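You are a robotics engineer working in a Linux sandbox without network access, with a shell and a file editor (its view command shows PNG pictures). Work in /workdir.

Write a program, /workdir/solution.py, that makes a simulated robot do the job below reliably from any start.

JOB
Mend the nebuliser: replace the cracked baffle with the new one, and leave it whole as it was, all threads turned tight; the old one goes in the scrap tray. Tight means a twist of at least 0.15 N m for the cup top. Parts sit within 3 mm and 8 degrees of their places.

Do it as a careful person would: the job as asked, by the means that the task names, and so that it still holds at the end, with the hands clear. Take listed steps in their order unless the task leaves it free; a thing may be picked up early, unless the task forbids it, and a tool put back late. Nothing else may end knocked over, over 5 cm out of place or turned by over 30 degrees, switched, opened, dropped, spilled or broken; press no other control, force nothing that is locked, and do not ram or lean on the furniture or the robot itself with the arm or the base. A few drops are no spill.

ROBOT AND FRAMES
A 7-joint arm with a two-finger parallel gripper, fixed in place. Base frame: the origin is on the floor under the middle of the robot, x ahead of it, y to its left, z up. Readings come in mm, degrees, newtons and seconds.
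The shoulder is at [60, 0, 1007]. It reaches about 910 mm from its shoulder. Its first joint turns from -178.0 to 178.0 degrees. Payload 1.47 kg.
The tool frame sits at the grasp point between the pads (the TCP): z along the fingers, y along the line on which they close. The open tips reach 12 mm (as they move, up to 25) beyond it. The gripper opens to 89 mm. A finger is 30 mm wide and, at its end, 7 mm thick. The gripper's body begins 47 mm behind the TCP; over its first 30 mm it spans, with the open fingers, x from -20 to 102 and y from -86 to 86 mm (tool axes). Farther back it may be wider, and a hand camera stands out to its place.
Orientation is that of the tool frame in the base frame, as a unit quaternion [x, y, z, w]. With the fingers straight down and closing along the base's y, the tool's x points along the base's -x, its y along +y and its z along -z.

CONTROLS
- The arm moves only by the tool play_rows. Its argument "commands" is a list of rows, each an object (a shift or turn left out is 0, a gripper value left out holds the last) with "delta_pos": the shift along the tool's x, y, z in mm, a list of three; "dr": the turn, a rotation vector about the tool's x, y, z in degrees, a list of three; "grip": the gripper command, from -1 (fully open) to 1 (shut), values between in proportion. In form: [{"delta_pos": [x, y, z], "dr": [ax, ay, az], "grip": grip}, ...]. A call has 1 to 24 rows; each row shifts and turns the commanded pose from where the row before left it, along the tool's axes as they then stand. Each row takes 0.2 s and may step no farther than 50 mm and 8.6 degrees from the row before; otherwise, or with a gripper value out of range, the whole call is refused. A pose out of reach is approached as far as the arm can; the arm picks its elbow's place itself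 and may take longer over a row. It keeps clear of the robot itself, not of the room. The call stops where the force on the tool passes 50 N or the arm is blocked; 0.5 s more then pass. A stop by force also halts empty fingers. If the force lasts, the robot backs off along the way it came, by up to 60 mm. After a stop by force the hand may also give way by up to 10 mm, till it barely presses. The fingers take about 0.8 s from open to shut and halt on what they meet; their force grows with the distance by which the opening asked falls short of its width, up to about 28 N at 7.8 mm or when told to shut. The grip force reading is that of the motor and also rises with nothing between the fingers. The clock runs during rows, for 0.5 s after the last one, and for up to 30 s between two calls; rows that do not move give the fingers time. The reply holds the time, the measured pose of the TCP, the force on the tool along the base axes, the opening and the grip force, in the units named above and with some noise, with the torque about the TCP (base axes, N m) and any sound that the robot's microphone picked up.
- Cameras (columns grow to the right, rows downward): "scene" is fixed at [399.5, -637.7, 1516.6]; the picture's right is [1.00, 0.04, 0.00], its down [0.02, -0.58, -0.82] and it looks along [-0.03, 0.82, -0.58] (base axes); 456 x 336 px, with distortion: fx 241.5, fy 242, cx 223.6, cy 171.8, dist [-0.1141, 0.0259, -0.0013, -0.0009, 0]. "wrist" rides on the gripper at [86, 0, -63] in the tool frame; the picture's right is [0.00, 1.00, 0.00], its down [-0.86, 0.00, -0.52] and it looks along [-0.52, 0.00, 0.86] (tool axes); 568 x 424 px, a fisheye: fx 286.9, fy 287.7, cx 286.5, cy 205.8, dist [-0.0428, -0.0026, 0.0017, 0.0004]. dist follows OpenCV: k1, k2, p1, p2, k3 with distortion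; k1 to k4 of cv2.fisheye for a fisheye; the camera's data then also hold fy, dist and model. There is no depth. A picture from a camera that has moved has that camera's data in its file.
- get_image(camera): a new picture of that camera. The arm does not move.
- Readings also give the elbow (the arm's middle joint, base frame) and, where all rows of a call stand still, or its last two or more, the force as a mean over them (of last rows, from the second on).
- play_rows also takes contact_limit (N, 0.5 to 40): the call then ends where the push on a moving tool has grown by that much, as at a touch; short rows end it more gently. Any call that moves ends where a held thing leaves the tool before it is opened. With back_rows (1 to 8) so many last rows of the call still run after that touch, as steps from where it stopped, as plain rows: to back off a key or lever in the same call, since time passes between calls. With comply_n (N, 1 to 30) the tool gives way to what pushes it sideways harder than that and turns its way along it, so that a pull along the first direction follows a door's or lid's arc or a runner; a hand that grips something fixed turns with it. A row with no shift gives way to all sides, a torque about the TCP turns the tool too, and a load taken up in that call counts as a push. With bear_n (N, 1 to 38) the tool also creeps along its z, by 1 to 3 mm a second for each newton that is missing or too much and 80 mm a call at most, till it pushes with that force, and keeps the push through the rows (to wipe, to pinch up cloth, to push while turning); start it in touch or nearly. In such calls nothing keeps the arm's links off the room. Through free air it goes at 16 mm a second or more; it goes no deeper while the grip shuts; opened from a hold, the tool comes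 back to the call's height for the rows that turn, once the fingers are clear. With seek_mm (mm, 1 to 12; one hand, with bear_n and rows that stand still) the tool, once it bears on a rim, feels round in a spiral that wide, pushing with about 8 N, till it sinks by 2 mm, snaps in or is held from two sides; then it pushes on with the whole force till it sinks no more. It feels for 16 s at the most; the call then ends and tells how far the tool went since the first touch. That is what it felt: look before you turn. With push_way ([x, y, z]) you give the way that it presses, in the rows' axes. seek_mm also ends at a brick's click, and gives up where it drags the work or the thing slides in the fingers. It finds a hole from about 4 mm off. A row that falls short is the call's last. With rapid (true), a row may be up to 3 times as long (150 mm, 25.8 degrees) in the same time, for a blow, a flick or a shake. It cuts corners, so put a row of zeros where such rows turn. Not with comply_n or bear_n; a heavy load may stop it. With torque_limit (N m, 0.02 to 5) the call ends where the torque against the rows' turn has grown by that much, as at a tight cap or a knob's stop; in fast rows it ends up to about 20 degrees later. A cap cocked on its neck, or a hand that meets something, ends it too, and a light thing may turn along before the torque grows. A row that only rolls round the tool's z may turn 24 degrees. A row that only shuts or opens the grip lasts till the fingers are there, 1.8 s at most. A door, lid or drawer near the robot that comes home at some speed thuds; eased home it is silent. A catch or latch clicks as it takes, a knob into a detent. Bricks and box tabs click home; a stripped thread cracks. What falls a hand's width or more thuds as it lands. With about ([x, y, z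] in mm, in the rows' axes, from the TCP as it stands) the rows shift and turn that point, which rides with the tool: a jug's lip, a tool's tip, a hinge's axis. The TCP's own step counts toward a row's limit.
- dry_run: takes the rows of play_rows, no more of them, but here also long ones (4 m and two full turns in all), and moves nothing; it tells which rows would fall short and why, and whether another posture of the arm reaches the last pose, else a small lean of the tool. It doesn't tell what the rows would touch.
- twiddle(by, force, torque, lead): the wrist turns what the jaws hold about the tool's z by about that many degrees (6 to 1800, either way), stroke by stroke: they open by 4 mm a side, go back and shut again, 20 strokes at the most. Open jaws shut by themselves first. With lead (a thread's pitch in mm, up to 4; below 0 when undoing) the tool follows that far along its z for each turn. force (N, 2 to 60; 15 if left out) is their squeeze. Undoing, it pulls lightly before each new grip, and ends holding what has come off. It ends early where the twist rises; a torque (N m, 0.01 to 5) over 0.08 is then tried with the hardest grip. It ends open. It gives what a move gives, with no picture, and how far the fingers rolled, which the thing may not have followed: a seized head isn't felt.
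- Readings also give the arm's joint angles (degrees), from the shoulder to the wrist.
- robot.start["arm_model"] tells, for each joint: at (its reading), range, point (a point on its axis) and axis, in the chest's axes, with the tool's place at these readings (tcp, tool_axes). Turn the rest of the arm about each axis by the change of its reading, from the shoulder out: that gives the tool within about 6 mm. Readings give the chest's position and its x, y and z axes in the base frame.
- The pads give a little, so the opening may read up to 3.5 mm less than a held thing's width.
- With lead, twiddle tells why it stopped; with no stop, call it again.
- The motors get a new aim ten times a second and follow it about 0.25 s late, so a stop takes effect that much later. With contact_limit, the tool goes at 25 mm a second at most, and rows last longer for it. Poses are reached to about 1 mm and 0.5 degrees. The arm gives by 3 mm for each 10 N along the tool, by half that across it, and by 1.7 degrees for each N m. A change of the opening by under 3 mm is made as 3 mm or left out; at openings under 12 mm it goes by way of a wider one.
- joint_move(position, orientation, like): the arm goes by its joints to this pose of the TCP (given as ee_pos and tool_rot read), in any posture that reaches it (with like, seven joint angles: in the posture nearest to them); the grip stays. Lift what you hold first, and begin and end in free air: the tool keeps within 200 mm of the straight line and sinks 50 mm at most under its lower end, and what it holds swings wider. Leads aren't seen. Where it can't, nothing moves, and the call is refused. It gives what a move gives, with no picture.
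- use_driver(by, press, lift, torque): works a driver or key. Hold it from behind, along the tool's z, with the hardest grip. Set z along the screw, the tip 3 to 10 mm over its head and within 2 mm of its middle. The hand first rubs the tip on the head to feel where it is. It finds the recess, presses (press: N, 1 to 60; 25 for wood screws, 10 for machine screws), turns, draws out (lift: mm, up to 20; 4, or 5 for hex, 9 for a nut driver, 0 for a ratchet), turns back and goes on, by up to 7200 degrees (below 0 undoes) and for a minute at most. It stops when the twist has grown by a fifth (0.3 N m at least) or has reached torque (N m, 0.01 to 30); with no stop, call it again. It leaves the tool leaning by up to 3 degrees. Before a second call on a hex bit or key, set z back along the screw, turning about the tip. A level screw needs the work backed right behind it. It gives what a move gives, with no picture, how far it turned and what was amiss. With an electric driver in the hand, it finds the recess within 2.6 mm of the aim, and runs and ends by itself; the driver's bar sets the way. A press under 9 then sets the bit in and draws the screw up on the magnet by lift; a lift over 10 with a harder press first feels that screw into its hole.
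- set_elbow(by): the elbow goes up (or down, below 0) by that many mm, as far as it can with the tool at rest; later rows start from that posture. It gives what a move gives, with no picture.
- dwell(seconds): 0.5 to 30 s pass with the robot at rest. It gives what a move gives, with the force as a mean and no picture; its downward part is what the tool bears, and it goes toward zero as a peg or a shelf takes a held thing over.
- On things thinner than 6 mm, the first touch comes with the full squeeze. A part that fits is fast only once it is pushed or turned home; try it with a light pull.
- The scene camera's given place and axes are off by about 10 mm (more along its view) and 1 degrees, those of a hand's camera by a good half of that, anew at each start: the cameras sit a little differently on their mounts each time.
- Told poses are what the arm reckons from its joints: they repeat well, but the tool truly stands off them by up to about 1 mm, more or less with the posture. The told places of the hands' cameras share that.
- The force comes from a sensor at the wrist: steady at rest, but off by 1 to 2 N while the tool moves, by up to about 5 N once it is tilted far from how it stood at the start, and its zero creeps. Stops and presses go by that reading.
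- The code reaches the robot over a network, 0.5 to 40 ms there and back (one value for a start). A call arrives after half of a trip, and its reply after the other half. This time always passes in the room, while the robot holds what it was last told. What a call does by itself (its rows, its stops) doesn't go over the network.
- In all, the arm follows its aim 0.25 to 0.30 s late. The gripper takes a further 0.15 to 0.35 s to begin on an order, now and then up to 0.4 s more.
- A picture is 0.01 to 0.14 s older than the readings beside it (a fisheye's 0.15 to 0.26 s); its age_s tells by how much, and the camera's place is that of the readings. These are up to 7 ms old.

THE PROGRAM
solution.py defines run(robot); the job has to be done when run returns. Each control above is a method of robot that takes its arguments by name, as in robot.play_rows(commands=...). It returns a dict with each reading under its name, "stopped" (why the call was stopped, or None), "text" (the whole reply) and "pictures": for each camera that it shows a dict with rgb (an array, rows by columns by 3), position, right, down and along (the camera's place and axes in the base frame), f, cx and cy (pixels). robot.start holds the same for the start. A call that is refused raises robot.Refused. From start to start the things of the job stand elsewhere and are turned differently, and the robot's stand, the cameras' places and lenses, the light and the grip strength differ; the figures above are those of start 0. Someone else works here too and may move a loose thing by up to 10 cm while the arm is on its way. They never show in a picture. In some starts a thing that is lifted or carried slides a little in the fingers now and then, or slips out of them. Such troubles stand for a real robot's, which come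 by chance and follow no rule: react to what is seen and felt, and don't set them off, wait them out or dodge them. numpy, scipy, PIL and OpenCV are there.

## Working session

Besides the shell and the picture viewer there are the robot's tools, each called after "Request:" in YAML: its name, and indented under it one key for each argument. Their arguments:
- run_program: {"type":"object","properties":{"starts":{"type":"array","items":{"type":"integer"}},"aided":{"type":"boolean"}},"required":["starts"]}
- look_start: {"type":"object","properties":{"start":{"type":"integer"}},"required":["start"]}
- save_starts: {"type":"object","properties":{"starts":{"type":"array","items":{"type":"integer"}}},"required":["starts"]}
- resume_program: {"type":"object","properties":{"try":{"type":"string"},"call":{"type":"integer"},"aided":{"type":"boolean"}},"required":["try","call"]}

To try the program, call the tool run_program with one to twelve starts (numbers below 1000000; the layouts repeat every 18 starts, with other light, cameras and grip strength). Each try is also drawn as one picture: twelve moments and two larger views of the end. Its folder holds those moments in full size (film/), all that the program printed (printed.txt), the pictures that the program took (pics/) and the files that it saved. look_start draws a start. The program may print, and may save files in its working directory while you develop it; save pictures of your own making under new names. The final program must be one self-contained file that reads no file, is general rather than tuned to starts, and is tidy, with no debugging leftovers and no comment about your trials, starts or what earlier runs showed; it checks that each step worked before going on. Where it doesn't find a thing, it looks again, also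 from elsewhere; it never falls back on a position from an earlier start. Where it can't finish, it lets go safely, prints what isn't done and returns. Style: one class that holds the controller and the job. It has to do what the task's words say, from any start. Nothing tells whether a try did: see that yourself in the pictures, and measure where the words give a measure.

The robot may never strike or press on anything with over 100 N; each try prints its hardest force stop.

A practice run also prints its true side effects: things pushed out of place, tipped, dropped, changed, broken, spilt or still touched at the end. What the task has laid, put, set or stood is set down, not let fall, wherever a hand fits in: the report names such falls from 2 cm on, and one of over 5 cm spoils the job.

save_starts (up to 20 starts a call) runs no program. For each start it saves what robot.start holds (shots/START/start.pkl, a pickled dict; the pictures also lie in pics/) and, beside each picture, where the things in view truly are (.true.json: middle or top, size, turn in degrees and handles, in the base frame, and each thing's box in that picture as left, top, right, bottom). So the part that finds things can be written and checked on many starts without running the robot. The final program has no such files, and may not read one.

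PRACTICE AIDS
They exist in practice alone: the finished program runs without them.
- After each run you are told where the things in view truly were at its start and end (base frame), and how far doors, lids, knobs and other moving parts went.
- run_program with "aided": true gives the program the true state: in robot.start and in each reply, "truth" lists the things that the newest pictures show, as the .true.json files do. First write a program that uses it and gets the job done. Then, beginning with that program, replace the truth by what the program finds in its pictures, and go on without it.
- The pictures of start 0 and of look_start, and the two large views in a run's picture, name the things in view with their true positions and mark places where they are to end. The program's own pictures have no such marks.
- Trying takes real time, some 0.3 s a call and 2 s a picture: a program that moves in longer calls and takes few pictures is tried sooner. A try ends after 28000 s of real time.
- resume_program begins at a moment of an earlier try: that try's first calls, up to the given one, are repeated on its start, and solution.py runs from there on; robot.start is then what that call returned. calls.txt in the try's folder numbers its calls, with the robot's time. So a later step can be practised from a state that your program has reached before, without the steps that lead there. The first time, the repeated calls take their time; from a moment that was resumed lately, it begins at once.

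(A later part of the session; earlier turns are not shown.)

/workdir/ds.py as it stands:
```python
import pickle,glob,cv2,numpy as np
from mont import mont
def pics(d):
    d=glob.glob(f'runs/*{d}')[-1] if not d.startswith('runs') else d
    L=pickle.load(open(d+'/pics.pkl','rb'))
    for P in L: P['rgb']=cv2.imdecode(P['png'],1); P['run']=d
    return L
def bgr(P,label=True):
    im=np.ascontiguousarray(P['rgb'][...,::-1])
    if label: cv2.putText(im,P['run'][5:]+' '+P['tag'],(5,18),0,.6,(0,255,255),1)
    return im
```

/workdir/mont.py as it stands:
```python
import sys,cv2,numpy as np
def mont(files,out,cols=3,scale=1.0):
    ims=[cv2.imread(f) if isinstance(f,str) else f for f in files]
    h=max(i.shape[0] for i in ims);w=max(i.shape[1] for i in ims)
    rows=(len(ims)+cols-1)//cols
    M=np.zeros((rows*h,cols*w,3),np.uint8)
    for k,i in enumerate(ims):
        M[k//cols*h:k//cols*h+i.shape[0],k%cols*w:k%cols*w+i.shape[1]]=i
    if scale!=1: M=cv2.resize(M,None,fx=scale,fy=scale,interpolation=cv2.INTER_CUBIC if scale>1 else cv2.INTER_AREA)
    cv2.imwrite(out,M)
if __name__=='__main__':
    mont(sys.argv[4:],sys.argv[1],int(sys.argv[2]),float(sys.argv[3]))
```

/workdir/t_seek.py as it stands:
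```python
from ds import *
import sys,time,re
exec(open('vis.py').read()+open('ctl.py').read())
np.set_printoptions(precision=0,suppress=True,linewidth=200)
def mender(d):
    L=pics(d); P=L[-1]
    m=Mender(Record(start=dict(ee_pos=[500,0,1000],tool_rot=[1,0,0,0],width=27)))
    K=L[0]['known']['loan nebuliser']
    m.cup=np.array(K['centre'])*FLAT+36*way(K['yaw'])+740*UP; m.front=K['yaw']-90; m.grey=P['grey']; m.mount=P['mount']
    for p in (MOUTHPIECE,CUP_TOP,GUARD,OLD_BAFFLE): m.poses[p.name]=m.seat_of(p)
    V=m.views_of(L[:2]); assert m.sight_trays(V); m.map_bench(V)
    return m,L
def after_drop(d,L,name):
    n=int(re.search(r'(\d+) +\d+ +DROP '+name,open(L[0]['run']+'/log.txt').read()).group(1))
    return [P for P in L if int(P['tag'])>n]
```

```bash
cd /workdir && awk '$1>=36 && $1<=52' runs/030_start83/log.txt | cut -c1-250; grep -c MOVED runs/030_start83/log.txt; tail -1 runs/030_start83/log.txt; echo; awk '$1>=40 && $1<=120' runs/030_start86/log.txt | cut -c1-220; echo;  awk '$1>=165 && $1<=186' runs/030_start84/log.txt | cut -c1-220 | head -24; echo; awk '$1>=44 && $1<=78' runs/030_start87/log.txt | cut -c1-220; cat m3.py
```

```text
  38    66   > park 
  38    66    < free_spot 0.1 = [[ 414. -114.  740.],12.1] 
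  39    66    MOVED mouthpiece [535.0, -23.0, 913.0] [232.0, -51.0, 644.0] -81.0 83
  39    69    DROP mouthpiece [502.8 -56.7 148.3] gap to case 0
  40    69    MOVED mouthpiece [232.0, -51.0, 644.0] [199.0, -104.0, 58.0] -120.0 92
  40    70    # [503.4 -56.9 957.4] 32.9 ['heard: thud']
  41    72  PRINT Trouble: the mouthpiece left the fingers. [26.8] [[548.3, -26.3, 908.2], [-0.2, 0.0, 0.2], [0.0, -0.04, 0.0]]
  42    73  > take_off mouthpiece 
  42    73   > pick mouthpiece [ 19  -4 -26 123  -2  61   1]
  42    73    > seek mouthpiece 
  46    77     < guesses mouthpiece [view,view] [503.2 -56.8 740. ] . = [[498. -42. 798.],[540.  54. 818.],[582. -72. 798.]] 
  50    84      < guesses mouthpiece [view,view] [498. -42. 798.] . = [[495. -42. 798.],[531.  -3. 878.]] 
  50    84     < examine mouthpiece [498. -42. 798.] = False 0.28 err [292.5  48.5 890. ] tilt 92/0 yaw 24
2
 243   707  END [('loan nebuliser', [558.0, 8.0, 797.0], -107.0, 0), ('cup top', [548.0, -25.0, 868.0], -107.0, 0), ('mouthpiece', [199.0, -104.0, 58.0], -120.0, 92)]

  41    69   > park 
  41    69    < free_spot 0.1 = [[ 414.  -168.   739.6],4.6] 
  42    69    MOVED mouthpiece [517.0, -55.0, 912.0] [351.0, -209.0, 752.0] 64.0 92
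  42    73    DROP mouthpiece [ 474.7 -113.8   99.4] gap to case 11
  44    76  PRINT Trouble: the mouthpiece left the fingers. [26.7] [[529.9, -57.1, 906.9], [-0.2, 0.3, 0.1], [-0.04, -0.03, 0.01]]
  46    79  > take_off mouthpiece 
  46    79   > pick mouthpiece [  3  -7 -18 126  -2  61 -11]
  46    79    > seek mouthpiece 
  50    84     < guesses mouthpiece [view,view] [ 474.7 -113.9  739.6] . = [[483.  132.  767.6],[501.   75.  837.6],[ 348.  -216.   757.6]] 
  54    91      < guesses mouthpiece [view,view] [483.  132.  767.6] . = [[489.  120.  747.6],[507.  168.  807.6],[516.   81.  837.6]] 
  54    91     < examine mouthpiece [483.  132.  767.6] = False 0.32 err [111.9  95.6 147.5] tilt 92/0 yaw -157
  58   105      < guesses mouthpiece [view,view] [501.   75.  837.6] . = [[525.   63.  837.6],[462.  111.  747.6],[552.  114.  747.6]] 
  58   105     < examine mouthpiece [501.   75.  837.6] = False 0.31 err [111.9  95.6 147.5] tilt 92/0 yaw -157
  62   120      < guesses mouthpiece [view,view] [ 348.  -216.   757.6] . = [[ 348.  -219.   757.6]] 
  62   120     < examine mouthpiece [ 348.  -216.   757.6] = True 0.76 err [  1.2 -12.6  13.2] tilt 92/91 yaw 29
  62   120    < grip_station mouthpiece = [[ 355.5 -221.4  770.2],3.4,-33] 
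  65   131  PRINT Trouble: something is in the way of the hand at the mouthpiece. [26.7] [[366.5, -221.6, 786.2], [1.5, -0.9, 0.6], [0.1, 0.16, -0.08]]
  66   134  > take_off mouthpiece 
  66   134   > pick mouthpiece [ -3  22 -24 115  -8  73 -27]
  66   134    < grip_station mouthpiece = [[ 358.9 -221.2  769.6],3.4,-16] 
  68   135    < spot mouthpiece = 4.9 at [ 337.1 -222.3  753.7] m=0.68 err [  6.  -11.8  13.2] tilt 92/91 yaw 30 last 0.68
  68   135    < grip_station mouthpiece = [[ 363.7 -220.3  769.6],4.4,-16] 
  70   136    < spot mouthpiece = 6.1 at [ 331.  -222.4  753.7] m=0.66 err [ -0.  -12.4  13.2] tilt 92/91 yaw 29 last 0.66
  70   136    < grip_station mouthpiece = [[ 357.7 -221.1  769.6],2.9,-16] 
  72   138    < spot mouthpiece = 5.4 at [ 336.4 -222.6  753.7] m=0.73 err [  5.3 -12.   13.2] tilt 92/91 yaw 31 last 0.73
  72   138    < grip_station mouthpiece = [[ 363.  -220.4  769.6],4.6,-16] 
  74   139    < spot mouthpiece = 5.5 at [ 330.9 -222.6  753.7] m=0.64 err [ -0.1 -12.4  13.2] tilt 92/91 yaw 29 last 0.64
  74   139    < grip_station mouthpiece = [[ 357.6 -221.   769.6],3.3,-16] 
  76   141    < spot mouthpiece = 0.8 at [ 331.7 -222.6  753.7] m=0.67 err [  0.6 -12.4  13.2] tilt 92/91 yaw 29 last 0.67
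  76   141    < grip_station mouthpiece = [[ 358.3 -221.   769.6],3.4,-16] 
  78   142    < spot mouthpiece = 0.7 at [ 331.  -222.4  753.7] m=0.63 err [ -0.  -12.2  13.2] tilt 92/91 yaw 29 last 0.63
  79   144  PRINT Trouble: something is in the way of the hand at the mouthpiece. [26.7] [[363.2, -221.2, 784.7], [0.9, -0.5, 0.2], [0.1, 0.12, -0.02]]
  80   147  > take_off mouthpiece 
  80   147   > pick mouthpiece [ -5   6 -26 133  -8  55 -29]
  80   147    < grip_station mouthpiece = [[ 354.3 -221.1  770.2],3.3,-33] 
  82   149    < spot mouthpiece = None at [ 331.  -222.4  753.7] m=0.63 err [ -0.  -12.2  13.2] tilt 92/91 yaw 29 last 0.49
  82   149    > seek mouthpiece 
  86   154     < guesses mouthpiece [view,view] [ 331.  -222.4  739.6] . = [[ 351.  -219.   757.6],[483.  147.  767.6],[489.   69.  827.6]] 
  90   163      < guesses mouthpiece [view,view] [ 351.  -219.   757.6] . = [[ 348.  -219.   757.6]] 
  90   163     < examine mouthpiece [ 351.  -219.   757.6] = True 0.79 err [  1.1 -12.7  13.2] tilt 92/91 yaw 29
  90   163    < grip_station mouthpiece = [[ 355.4 -221.6  770.2],2.5,-33] 
  92   179  PRINT Trouble: something is in the way of the hand at the mouthpiece. [26.7] [[366.3, -221.4, 786.0], [1.3, -0.7, 1.2], [0.12, 0.1, -0.07]]
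  93   181  > take_off mouthpiece 
  93   181   > pick mouthpiece [ -5  22 -21 115  -8  74 -26]
  93   181    < grip_station mouthpiece = [[ 358.8 -221.4  769.6],2.5,-16] 
  95   183    < spot mouthpiece = 4.4 at [ 336.6 -222.4  753.7] m=0.77 err [  5.5 -12.   13.2] tilt 92/91 yaw 30 last 0.77
  95   183    < grip_station mouthpiece = [[ 363.2 -220.5  769.6],3.9,-16] 
  97   184    < spot mouthpiece = 5.5 at [ 331.1 -222.6  753.7] m=0.65 err [  0.  -12.3  13.2] tilt 92/91 yaw 30 last 0.65
  97   184    < grip_station mouthpiece = [[ 357.7 -220.8  769.6],3.9,-16] 
  99   186    < spot mouthpiece = 5.3 at [ 336.4 -222.6  753.7] m=0.69 err [  5.3 -11.8  13.2] tilt 92/91 yaw 31 last 0.69
  99   186    < grip_station mouthpiece = [[ 363.  -220.2  769.6],5.2,-16] 
 101   187    < spot mouthpiece = 5.7 at [ 330.7 -222.5  753.7] m=0.65 err [ -0.3 -12.3  13.2] tilt 92/91 yaw 29 last 0.65
 101   187    < grip_station mouthpiece = [[ 357.4 -220.9  769.6],3.4,-16] 
 103   188    < spot mouthpiece = 5.9 at [ 336.7 -222.6  753.7] m=0.73 err [  5.6 -12.   13.2] tilt 92/91 yaw 31 last 0.73
 103   188    < grip_station mouthpiece = [[ 363.3 -220.5  769.6],4.6,-16] 
 105   190    < spot mouthpiece = 5.9 at [ 330.7 -222.5  753.7] m=0.65 err [ -0.3 -12.3  13.2] tilt 92/91 yaw 29 last 0.65
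 105   190    < grip_station mouthpiece = [[ 357.4 -220.9  769.6],3.4,-16] 
 107   191    < spot mouthpiece = 5.4 at [ 336.1 -222.5  753.7] m=0.70 err [  5.  -11.8  13.2] tilt 92/91 yaw 31 last 0.70
 107   191    < grip_station mouthpiece = [[ 362.7 -220.2  769.6],5.0,-16] 
 109   192    < spot mouthpiece = 4.9 at [ 331.2 -222.5  753.7] m=0.61 err [  0.1 -12.3  13.2] tilt 92/91 yaw 30 last 0.60
 109   192    < grip_station mouthpiece = [[ 357.9 -220.8  769.6],3.7,-16] 
 111   194    < spot mouthpiece = 5.7 at [ 336.9 -222.4  753.7] m=0.72 err [  5.8 -11.5  13.2] tilt 92/91 yaw 31 last 0.72
 111   194    < grip_station mouthpiece = [[ 363.5 -219.9  769.6],5.5,-16] 
 113   195    < spot mouthpiece = 6.2 at [ 330.8 -222.8  753.7] m=0.61 err [ -0.3 -12.5  13.2] tilt 92/91 yaw 30 last 0.61
 113   195    < grip_station mouthpiece = [[ 357.4 -221.1  769.6],3.7,-16] 
 115   196    < spot mouthpiece = 5.7 at [ 336.4 -222.5  753.7] m=0.70 err [  5.3 -11.8  13.2] tilt 92/91 yaw 31 last 0.70
 115   196    < grip_station mouthpiece = [[ 363.  -220.2  769.6],5.0,-16] 
 117   198    < spot mouthpiece = 5.4 at [ 331.  -222.8  753.7] m=0.62 err [ -0.  -12.5  13.2] tilt 92/91 yaw 30 last 0.62
 117   198  PRINT Trouble: the mouthpiece does not stay where it is. [26.7] [[366.3, -221.4, 786.0], [1.3, -0.7, 1.2], [0.12, 0.1, -0.07]]
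 118   200  > withdraw 
 119   204  PRINT Not done: take off the mouthpiece; take off the cup top; take off the spray guard; scrap the cracked baffle; fit the new baffle; fit the spray guard; fit the cup top; fit the mouthpiece. [26.7] [[366.3,
 119   204  END [('loan nebuliser', [535.0, -23.0, 797.0], -100.0, 0), ('cup top', [529.0, -58.0, 868.0], -100.0, 0), ('mouthpiece', [351.0, -209.0, 752.0], 64.0, 92)]

 166   287    < take_hold new baffle = None [ 0.1  0.  50.5] 14.9
 166   287   > insert 1.9 
 167   287     MOVED new baffle [512.0, 300.0, 764.0] [514.0, 154.0, 749.0] 88.0 96
 167   291     DROP new baffle [486.8 154.9  59. ] gap to case 29
 169   294  PRINT Trouble: the new baffle left the fingers. [14.9] [[512.6, 299.7, 794.1], [0.3, 0.2, 0.4], [-0.05, 0.05, 0.02]]
 171   298  > put_on new baffle 
 171   298   > pick new baffle [ -1  -1  21 123   0  58   2]
 171   298    > seek new baffle 
 175   302     < guesses new baffle [view,view] [486.6 155.6 739.6] . = [[513.  153.  747.6]] 
 179   308      < guesses new baffle [view,view] [513.  153.  747.6] . = [[519.  156.  747.6]] 
 179   308     < examine new baffle [513.  153.  747.6] = True 0.99 err [ 0.1 -0.2  0.9] tilt 96/97
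 179   308    < grip_station new baffle = [[512.  162.8 769.5],101.7,-33] 
 182   318  PRINT Trouble: something is in the way of the hand at the new baffle. [14.9] [[508.9, 183.5, 801.6], [0.4, -0.5, 0.8], [0.06, 0.11, -0.01]]
 183   321  > get_ready [ 13  26  28 108 -42  72 -39]
 185   326  > put_on new baffle 
 185   326   > pick new baffle [-8  1  8 90  0 90  0]
 185   326  PRINT Trouble: the hand does not get at the new baffle. [14.9] [[508.9, 183.5, 801.6], [0.4, -0.5, 0.8], [0.06, 0.11, -0.01]]
 185   326  > put_on new baffle 
 185   326   > pick new baffle [-8  1  8 90  0 90  0]
 185   326  PRINT Trouble: the hand does not get at the new baffle. [14.9] [[508.9, 183.5, 801.6], [0.4, -0.5, 0.8], [0.06, 0.11, -0.01]]
 185   326  > put_on new baffle 
 185   326   > pick new baffle [-8  1  8 90  0 90  0]
 185   326  PRINT Trouble: the hand does not get at the new baffle. [14.9] [[508.9, 183.5, 801.6], [0.4, -0.5, 0.8], [0.06, 0.11, -0.01]]
 185   326  > withdraw 

  44    74    MOVED mouthpiece [519.0, -80.0, 912.0] [461.0, -156.0, 753.0] -124.0 50
  44    80    DROP mouthpiece [ 479.7 -174.3   59.9] gap to case 47
  46    82  PRINT Trouble: the mouthpiece left the fingers. [26.8] [[531.3, -83.8, 908.0], [0.0, 0.2, 0.2], [-0.02, 0.0, 0.01]]
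  48    87  > get_ready [ 13   0 -36 125   0  55   1]
  50    91  > take_off mouthpiece 
  50    91   > pick mouthpiece [ 22   1 -22  90   0  89   0]
  50    91    > seek mouthpiece 
  54    97     < guesses mouthpiece [view,view] [ 480.  -174.9  739.6] . = [[ 468.  -150.   757.6],[723.   87.  747.6],[705.   60.  787.6]] 
  58   104      < guesses mouthpiece [view,view] [ 468.  -150.   757.6] . = [[ 468.  -153.   757.6],[ 495.  -117.   817.6],[522.  -90.  917.6]] 
  58   104     < examine mouthpiece [ 468.  -150.   757.6] = True 0.82 err [4.3 3.5 0.3] tilt 50/51 yaw -14
  58   104    < grip_station mouthpiece = [[ 453.1 -164.7  778.2],-138.0,-33] 
  65   128    < take_hold mouthpiece = None [  0.3 -21.8  33.7] 18.0
  65   128   > park 
  65   128    < free_spot 0 = [[ 450.  -204.   739.6],32.4] 
  66   146    # [ 452.4 -164.6  817.5] 0.0 ['stopped in row 3: the held thing left the tool; the commanded pose is now the measured one']
  66   146  PRINT Trouble: the mouthpiece left the fingers. [18.0] [[453.2, -164.2, 778.6], [0.9, 0.2, -0.3], [-0.01, 0.09, 0.03]]
  68   150  > get_ready [  2  -2 -41 142  48  44  63]
  70   155  > take_off mouthpiece 
  70   155   > pick mouthpiece [ 6  1 -6 90  0 89  0]
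  70   155    > seek mouthpiece 
  74   160     < guesses mouthpiece [view,view] [ 480.5 -168.7  739.6] . = [[ 477.  -141.   747.6],[723.   87.  747.6],[705.   63.  787.6]] 
  78   168      < guesses mouthpiece [view,view] [ 477.  -141.   747.6] . = [[ 477.  -144.   757.6],[ 495.  -126.   797.6],[504.  -90.  897.6]] 
  78   168     < examine mouthpiece [ 477.  -141.   747.6] = True 0.71 err [ 7.6  6.7 -4.1] tilt 58/130 yaw -32
  78   168  PRINT Trouble: the hand does not get at the mouthpiece. [18.0] [[453.2, -164.2, 778.6], [0.9, 0.2, -0.3], [-0.01, 0.09, 0.03]]
from ds import *
import sys
ims=[]
for a in sys.argv[4:]:
    s,n=a.split(':'); L=pics(f'{sys.argv[1]}_start{s}')
    for k in n.split(','): ims.append(bgr([P for P in L if int(P['tag'])<=int(k)][-1]))
mont(ims,'pics/m.png',cols=int(sys.argv[2]),scale=float(sys.argv[3]))
```

```bash
cd /workdir && python m3.py 030 3 0.8 86:60,62 87:56,58,78 84:179 93:141,143 92:129 && cat ds.py t_ex.py
```

```text
import pickle,glob,cv2,numpy as np
from mont import mont
def pics(d):
    d=glob.glob(f'runs/*{d}')[-1] if not d.startswith('runs') else d
    L=pickle.load(open(d+'/pics.pkl','rb'))
    for P in L: P['rgb']=cv2.imdecode(P['png'],1); P['run']=d
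    return L
def bgr(P,label=True):
    im=np.ascontiguousarray(P['rgb'][...,::-1])
    if label: cv2.putText(im,P['run'][5:]+' '+P['tag'],(5,18),0,.6,(0,255,255),1)
    return im
exec(open('t_seek.py').read())
for d in sorted(glob.glob('runs/026*')):
    m,L=mender(d); T=open(d+'/log.txt').read(); out=[]
    for n,name,mid in re.findall(r'(\d+) +\d+ +< examine (mouthpiece|cup top) \[(.*?)\]',T)[:14]:
        part=MOUTHPIECE if name=='mouthpiece' else CUP_TOP; mid=np.array(mid.split(),float)
        P=[P for P in L if int(P['tag'])<=int(n)][-2:]; t=P[1]['known'][name]
        m.views_over=lambda *a: m.views_of(P)
        ms=[]; _f=fit
        def fit(*a,**k): f=_f(*a,**k); ms.append(f.match); return f
        r=m.examine(part,mid); fit=_f; pose=m.poses[name]; c=np.vstack(part.pieces); c=pose.place+pose.axes@((c.min(0)+c.max(0))/2)
        near=length(mid-t['centre'])<45
        out.append(('N' if near else 'f')+'/'.join('%.2f'%x for x in ms)+('(%.0f z%.0f)'%(length(c-t['centre']),(c-t['centre'])[2]) if r else ''))
    print(d[5:],*out)
```

View /workdir/pics/m.png

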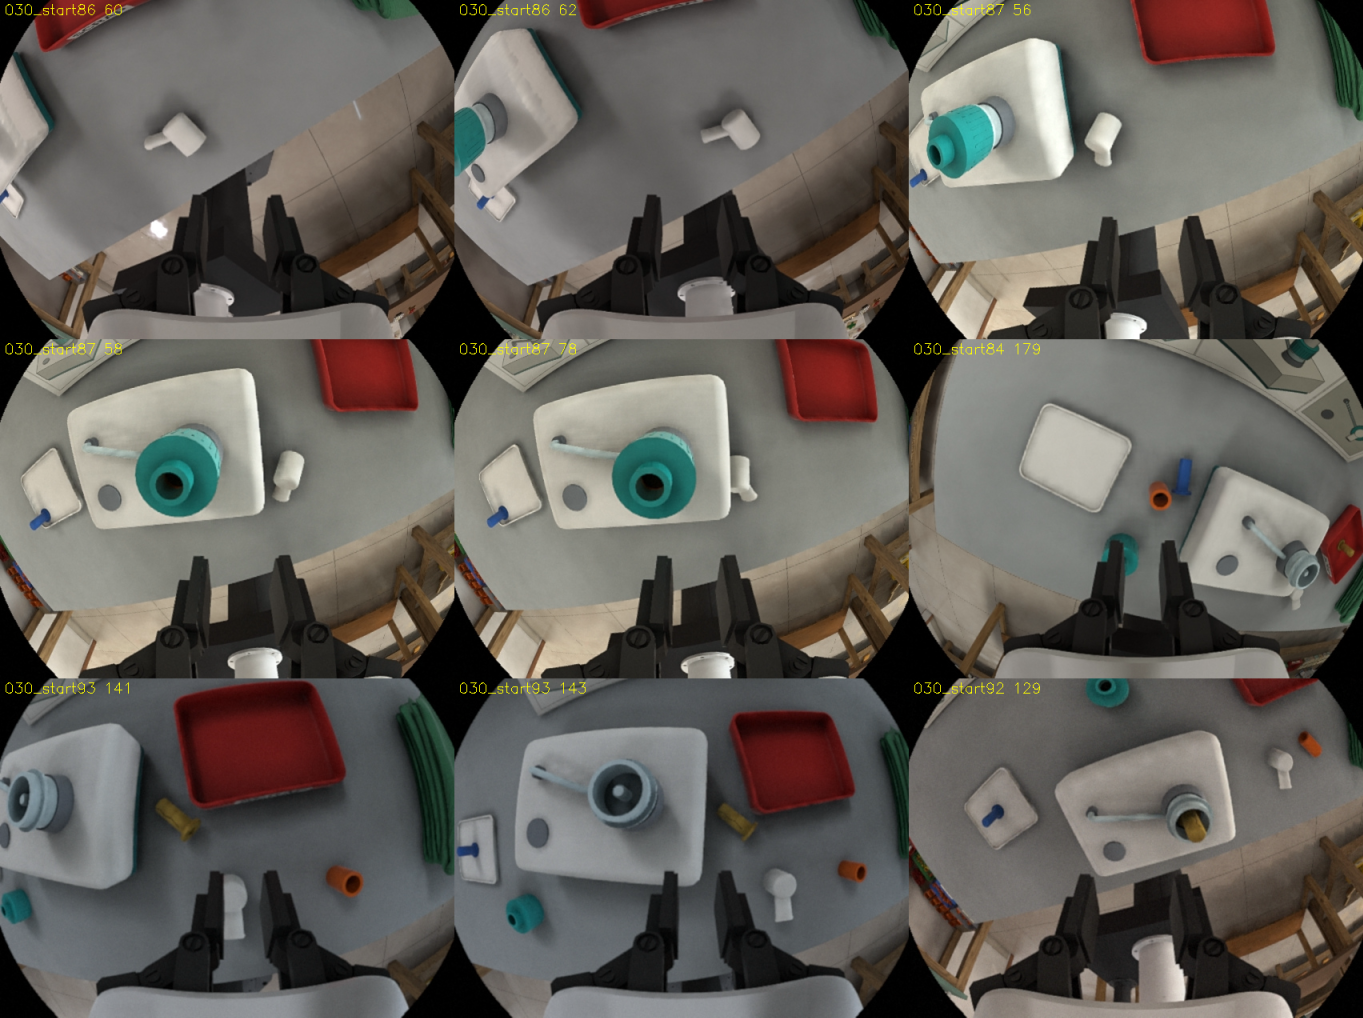

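```bash
cd /workdir && for d in runs/0[0-3]*; do f=$d/log.txt; [ -f $f ] || f=$d/printed.txt; n=$(grep -c "left the tool" $f 2>/dev/null); echo -n "${d#runs/}:$n "; done | sed 's/_start/s/g' | fold -w 220; echo; grep -h -B3 "left the tool" runs/01*/log.txt 2>/dev/null | cut -c1-170 | head -40
```

```text
002s1: 003s0:0 004s0:0 005s0:0 006s0:0 007s0:0 008s0:0 009s0:0 010s0:0 011s0:0 012s0:0 012s1:0 012s2:0 012s3:0 013s2:0 014s2:0 015s10:0 015s16:0 015s3:0 015s9:0 016s0:0 016s1:0 016s11:0 016s12:0 016s13:0 016s14:0 016s15:
0 016s4:0 016s5:0 016s6:0 016s7:0 016s8:0 017s10:0 017s3:0 017s8:0 018s0:0 018s12:0 018s13:0 018s3:0 018s4:0 018s8:0 019s19:0 019s20:0 019s23:0 019s24:1 019s25:0 019s27:1 019s28:0 019s29:2 019s32:0 019s33:0 019s34:0 019s
35:0 020s20:0 020s24:0 020s27:0 020s29:0 020s3:0 020s33:0 021s24:0 022s24:0 023s24:0 024s24:0 025s36:0 025s37:0 025s38:0 025s39:0 025s40:0 025s41:0 025s42:0 025s43:0 025s44:0 025s45:0 025s46:0 025s47:0 026s48:0 026s49:0 
026s50:0 026s51:0 026s52:0 026s53:0 026s54:0 026s55:0 027s56:0 027s57:0 027s58:0 027s59:1 027s60:1 027s61:0 027s62:0 027s64:0 028s56:0 028s58:0 028s59:0 028s60:0 028s62:0 028s66:0 028s67:0 028s69:0 029s70:0 029s71:0 029s
72:0 029s73:0 029s74:0 029s75:0 029s76:0 029s77:0 029s78:0 029s79:0 029s80:0 029s81:0 030s82:0 030s83:0 030s84:0 030s85:0 030s86:0 030s87:1 030s88:0 030s89:0 030s90:0 030s91:0 030s92:2 030s93:1 
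  38    64    < free_spot . = [[ 365.  -235.5  739.8],-37.7] 
  38    64    > set_down [ 365.  -235.5  739.8] -37.7 0.1
  39    64     MOVED mouthpiece [415.0, -84.0, 955.0] [474.0, -333.0, 762.0] 133.0 160
  39    66     # [ 372.8 -242.5  866.2] 0.0 ['heard: thud', 'stopped in row 9: the held thing left the tool; the commanded pose is now the measured one']
--
 180   299    < take_hold cup top = None [-0.  -0.  28.2] 44.0
 181   301   > insert 144.8
 182   301     MOVED cup top [353.0, 250.0, 807.0] [225.0, 241.0, 458.0] -55.0 95
 182   303     # [389.1 177.1 949.5] 24.3 ['heard: thud', 'stopped in row 8: the held thing left the tool; the commanded pose is now the measured one']
--
  41    68    < free_spot . = [[380.   -1.4 739.4],-0.2] 
  41    68    > set_down [380.   -1.4 739.4] -0.2 0.1
  42    68     MOVED mouthpiece [535.0, -22.0, 956.0] [459.0, 116.0, 774.0] -48.0 98
  42    70     # [390.6  -2.5 897.7] 0.0 ['stopped in row 8: the held thing left the tool; the commanded pose is now the measured one']
--
 133   230    < free_spot . = [[380.   -1.4 739.4],-0.2] 
 133   230    > set_down [380.   -1.4 739.4] -0.2 8.3
 134   230     MOVED cup top [548.0, -23.0, 877.0] [355.0, 79.0, 778.0] -50.0 58
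 134   231     # [521.2 -17.6 946.9] 5.6 ['stopped in row 5: the held thing left the tool; the commanded pose is now the measured one']
```

```bash
cd /workdir && grep -h "< check_seated" runs/029*/log.txt runs/020*/log.txt runs/030*/log.txt | sed -E 's/.*check_seated ([a-z ]+) = .* m=([0-9.]+).*/\1 \2/' | sort | awk '{k=$1$2; if($1=="mouthpiece")k=$1; if(c[k]++<5)printf "%s | ",$0}'; echo; grep -h -B2 -A6 "> seek" runs/029_start7[23]/log.txt | cut -c1-200; grep -h MOVED runs/01[6-9]*/log.txt runs/020*/log.txt runs/029*/log.txt | grep -v "mouthp\|cup top\|baffle\|guard" | cut -c1-150 | head
```

```text
cup top 0.86 | cup top 0.88 | cup top 0.88 | cup top 0.88 | cup top 0.88 | mouthpiece 0.87 | mouthpiece 0.91 | mouthpiece 0.92 | mouthpiece 0.93 | mouthpiece 0.93 | new baffle 0.79 | new baffle 0.82 | new baffle 0.86 | new baffle 0.90 | new baffle 0.91 | spray guard 0.91 | spray guard 0.92 | spray guard 0.92 | spray guard 0.94 | spray guard 0.95 | 
 121   207    < grip_station new baffle = [[686.6 164.6 793.9],14.7,0] 
 123   208    < spot new baffle = None at [686.6 164.6 743.9] m=1.00 err [13.6 26.6 -0.1] tilt 0/0 last 0.17
 123   208    > seek new baffle 
 127   214     < guesses new baffle [view,view] [686.6 164.6 739.9] . = [[672.  138.  747.9]] 
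 131   221      < guesses new baffle [view,view] [672.  138.  747.9] . = [[672.  138.  747.9]] 
 131   221     < examine new baffle [672.  138.  747.9] = True 1.00 err [-0.1 -0.3 -0.9] tilt 0/0
 131   221    < grip_station new baffle = [[672.9 137.7 793.1],12.7,0] 
 133   226    < spot new baffle = 0.6 at [672.4 137.4 743.1] m=1.00 err [-0.6 -0.6 -0.9] tilt 0/0 last 1.00
 133   226    < grip_station new baffle = [[672.4 137.4 793.1],12.7,0] 
--
 120   209    < grip_station new baffle = [[638.7 273.6 793.5],25.3,0] 
 122   210    < spot new baffle = None at [638.7 273.6 743.5] m=1.00 err [22.7 58.6 -0.5] tilt 0/0 last 0.03
 122   210    > seek new baffle 
 126   216     < guesses new baffle [view,view] [638.7 273.6 739.5] . = [[615.  216.  747.5]] 
 130   223      < guesses new baffle [view,view] [615.  216.  747.5] . = [[615.  216.  747.5]] 
 130   223     < examine new baffle [615.  216.  747.5] = True 0.99 err [-0.2 -0.4 -2.4] tilt 0/0
 130   223    < grip_station new baffle = [[615.8 214.6 791.6],21.1,0] 
 132   228    < spot new baffle = 0.6 at [615.2 214.4 741.6] m=1.00 err [-0.8 -0.6 -2.4] tilt 0/0 last 1.00
 132   228    < grip_station new baffle = [[615.2 214.4 791.6],21.1,0] 
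 128   352      MOVED nebuliser leaflet [734.0, -64.0, 873.0] [799.0, -82.0, 873.0] -80.0 0
 128   219    MOVED loan nebuliser [558.0, 5.0, 797.0] [534.0, 10.0, 797.0] -69.0 0
 257   406      MOVED nebuliser leaflet [770.0, -141.0, 873.0] [800.0, -133.0, 873.0] -98.0 0
 274   461      MOVED nebuliser leaflet [800.0, -133.0, 873.0] [811.0, -132.0, 873.0] -101.0 0
```

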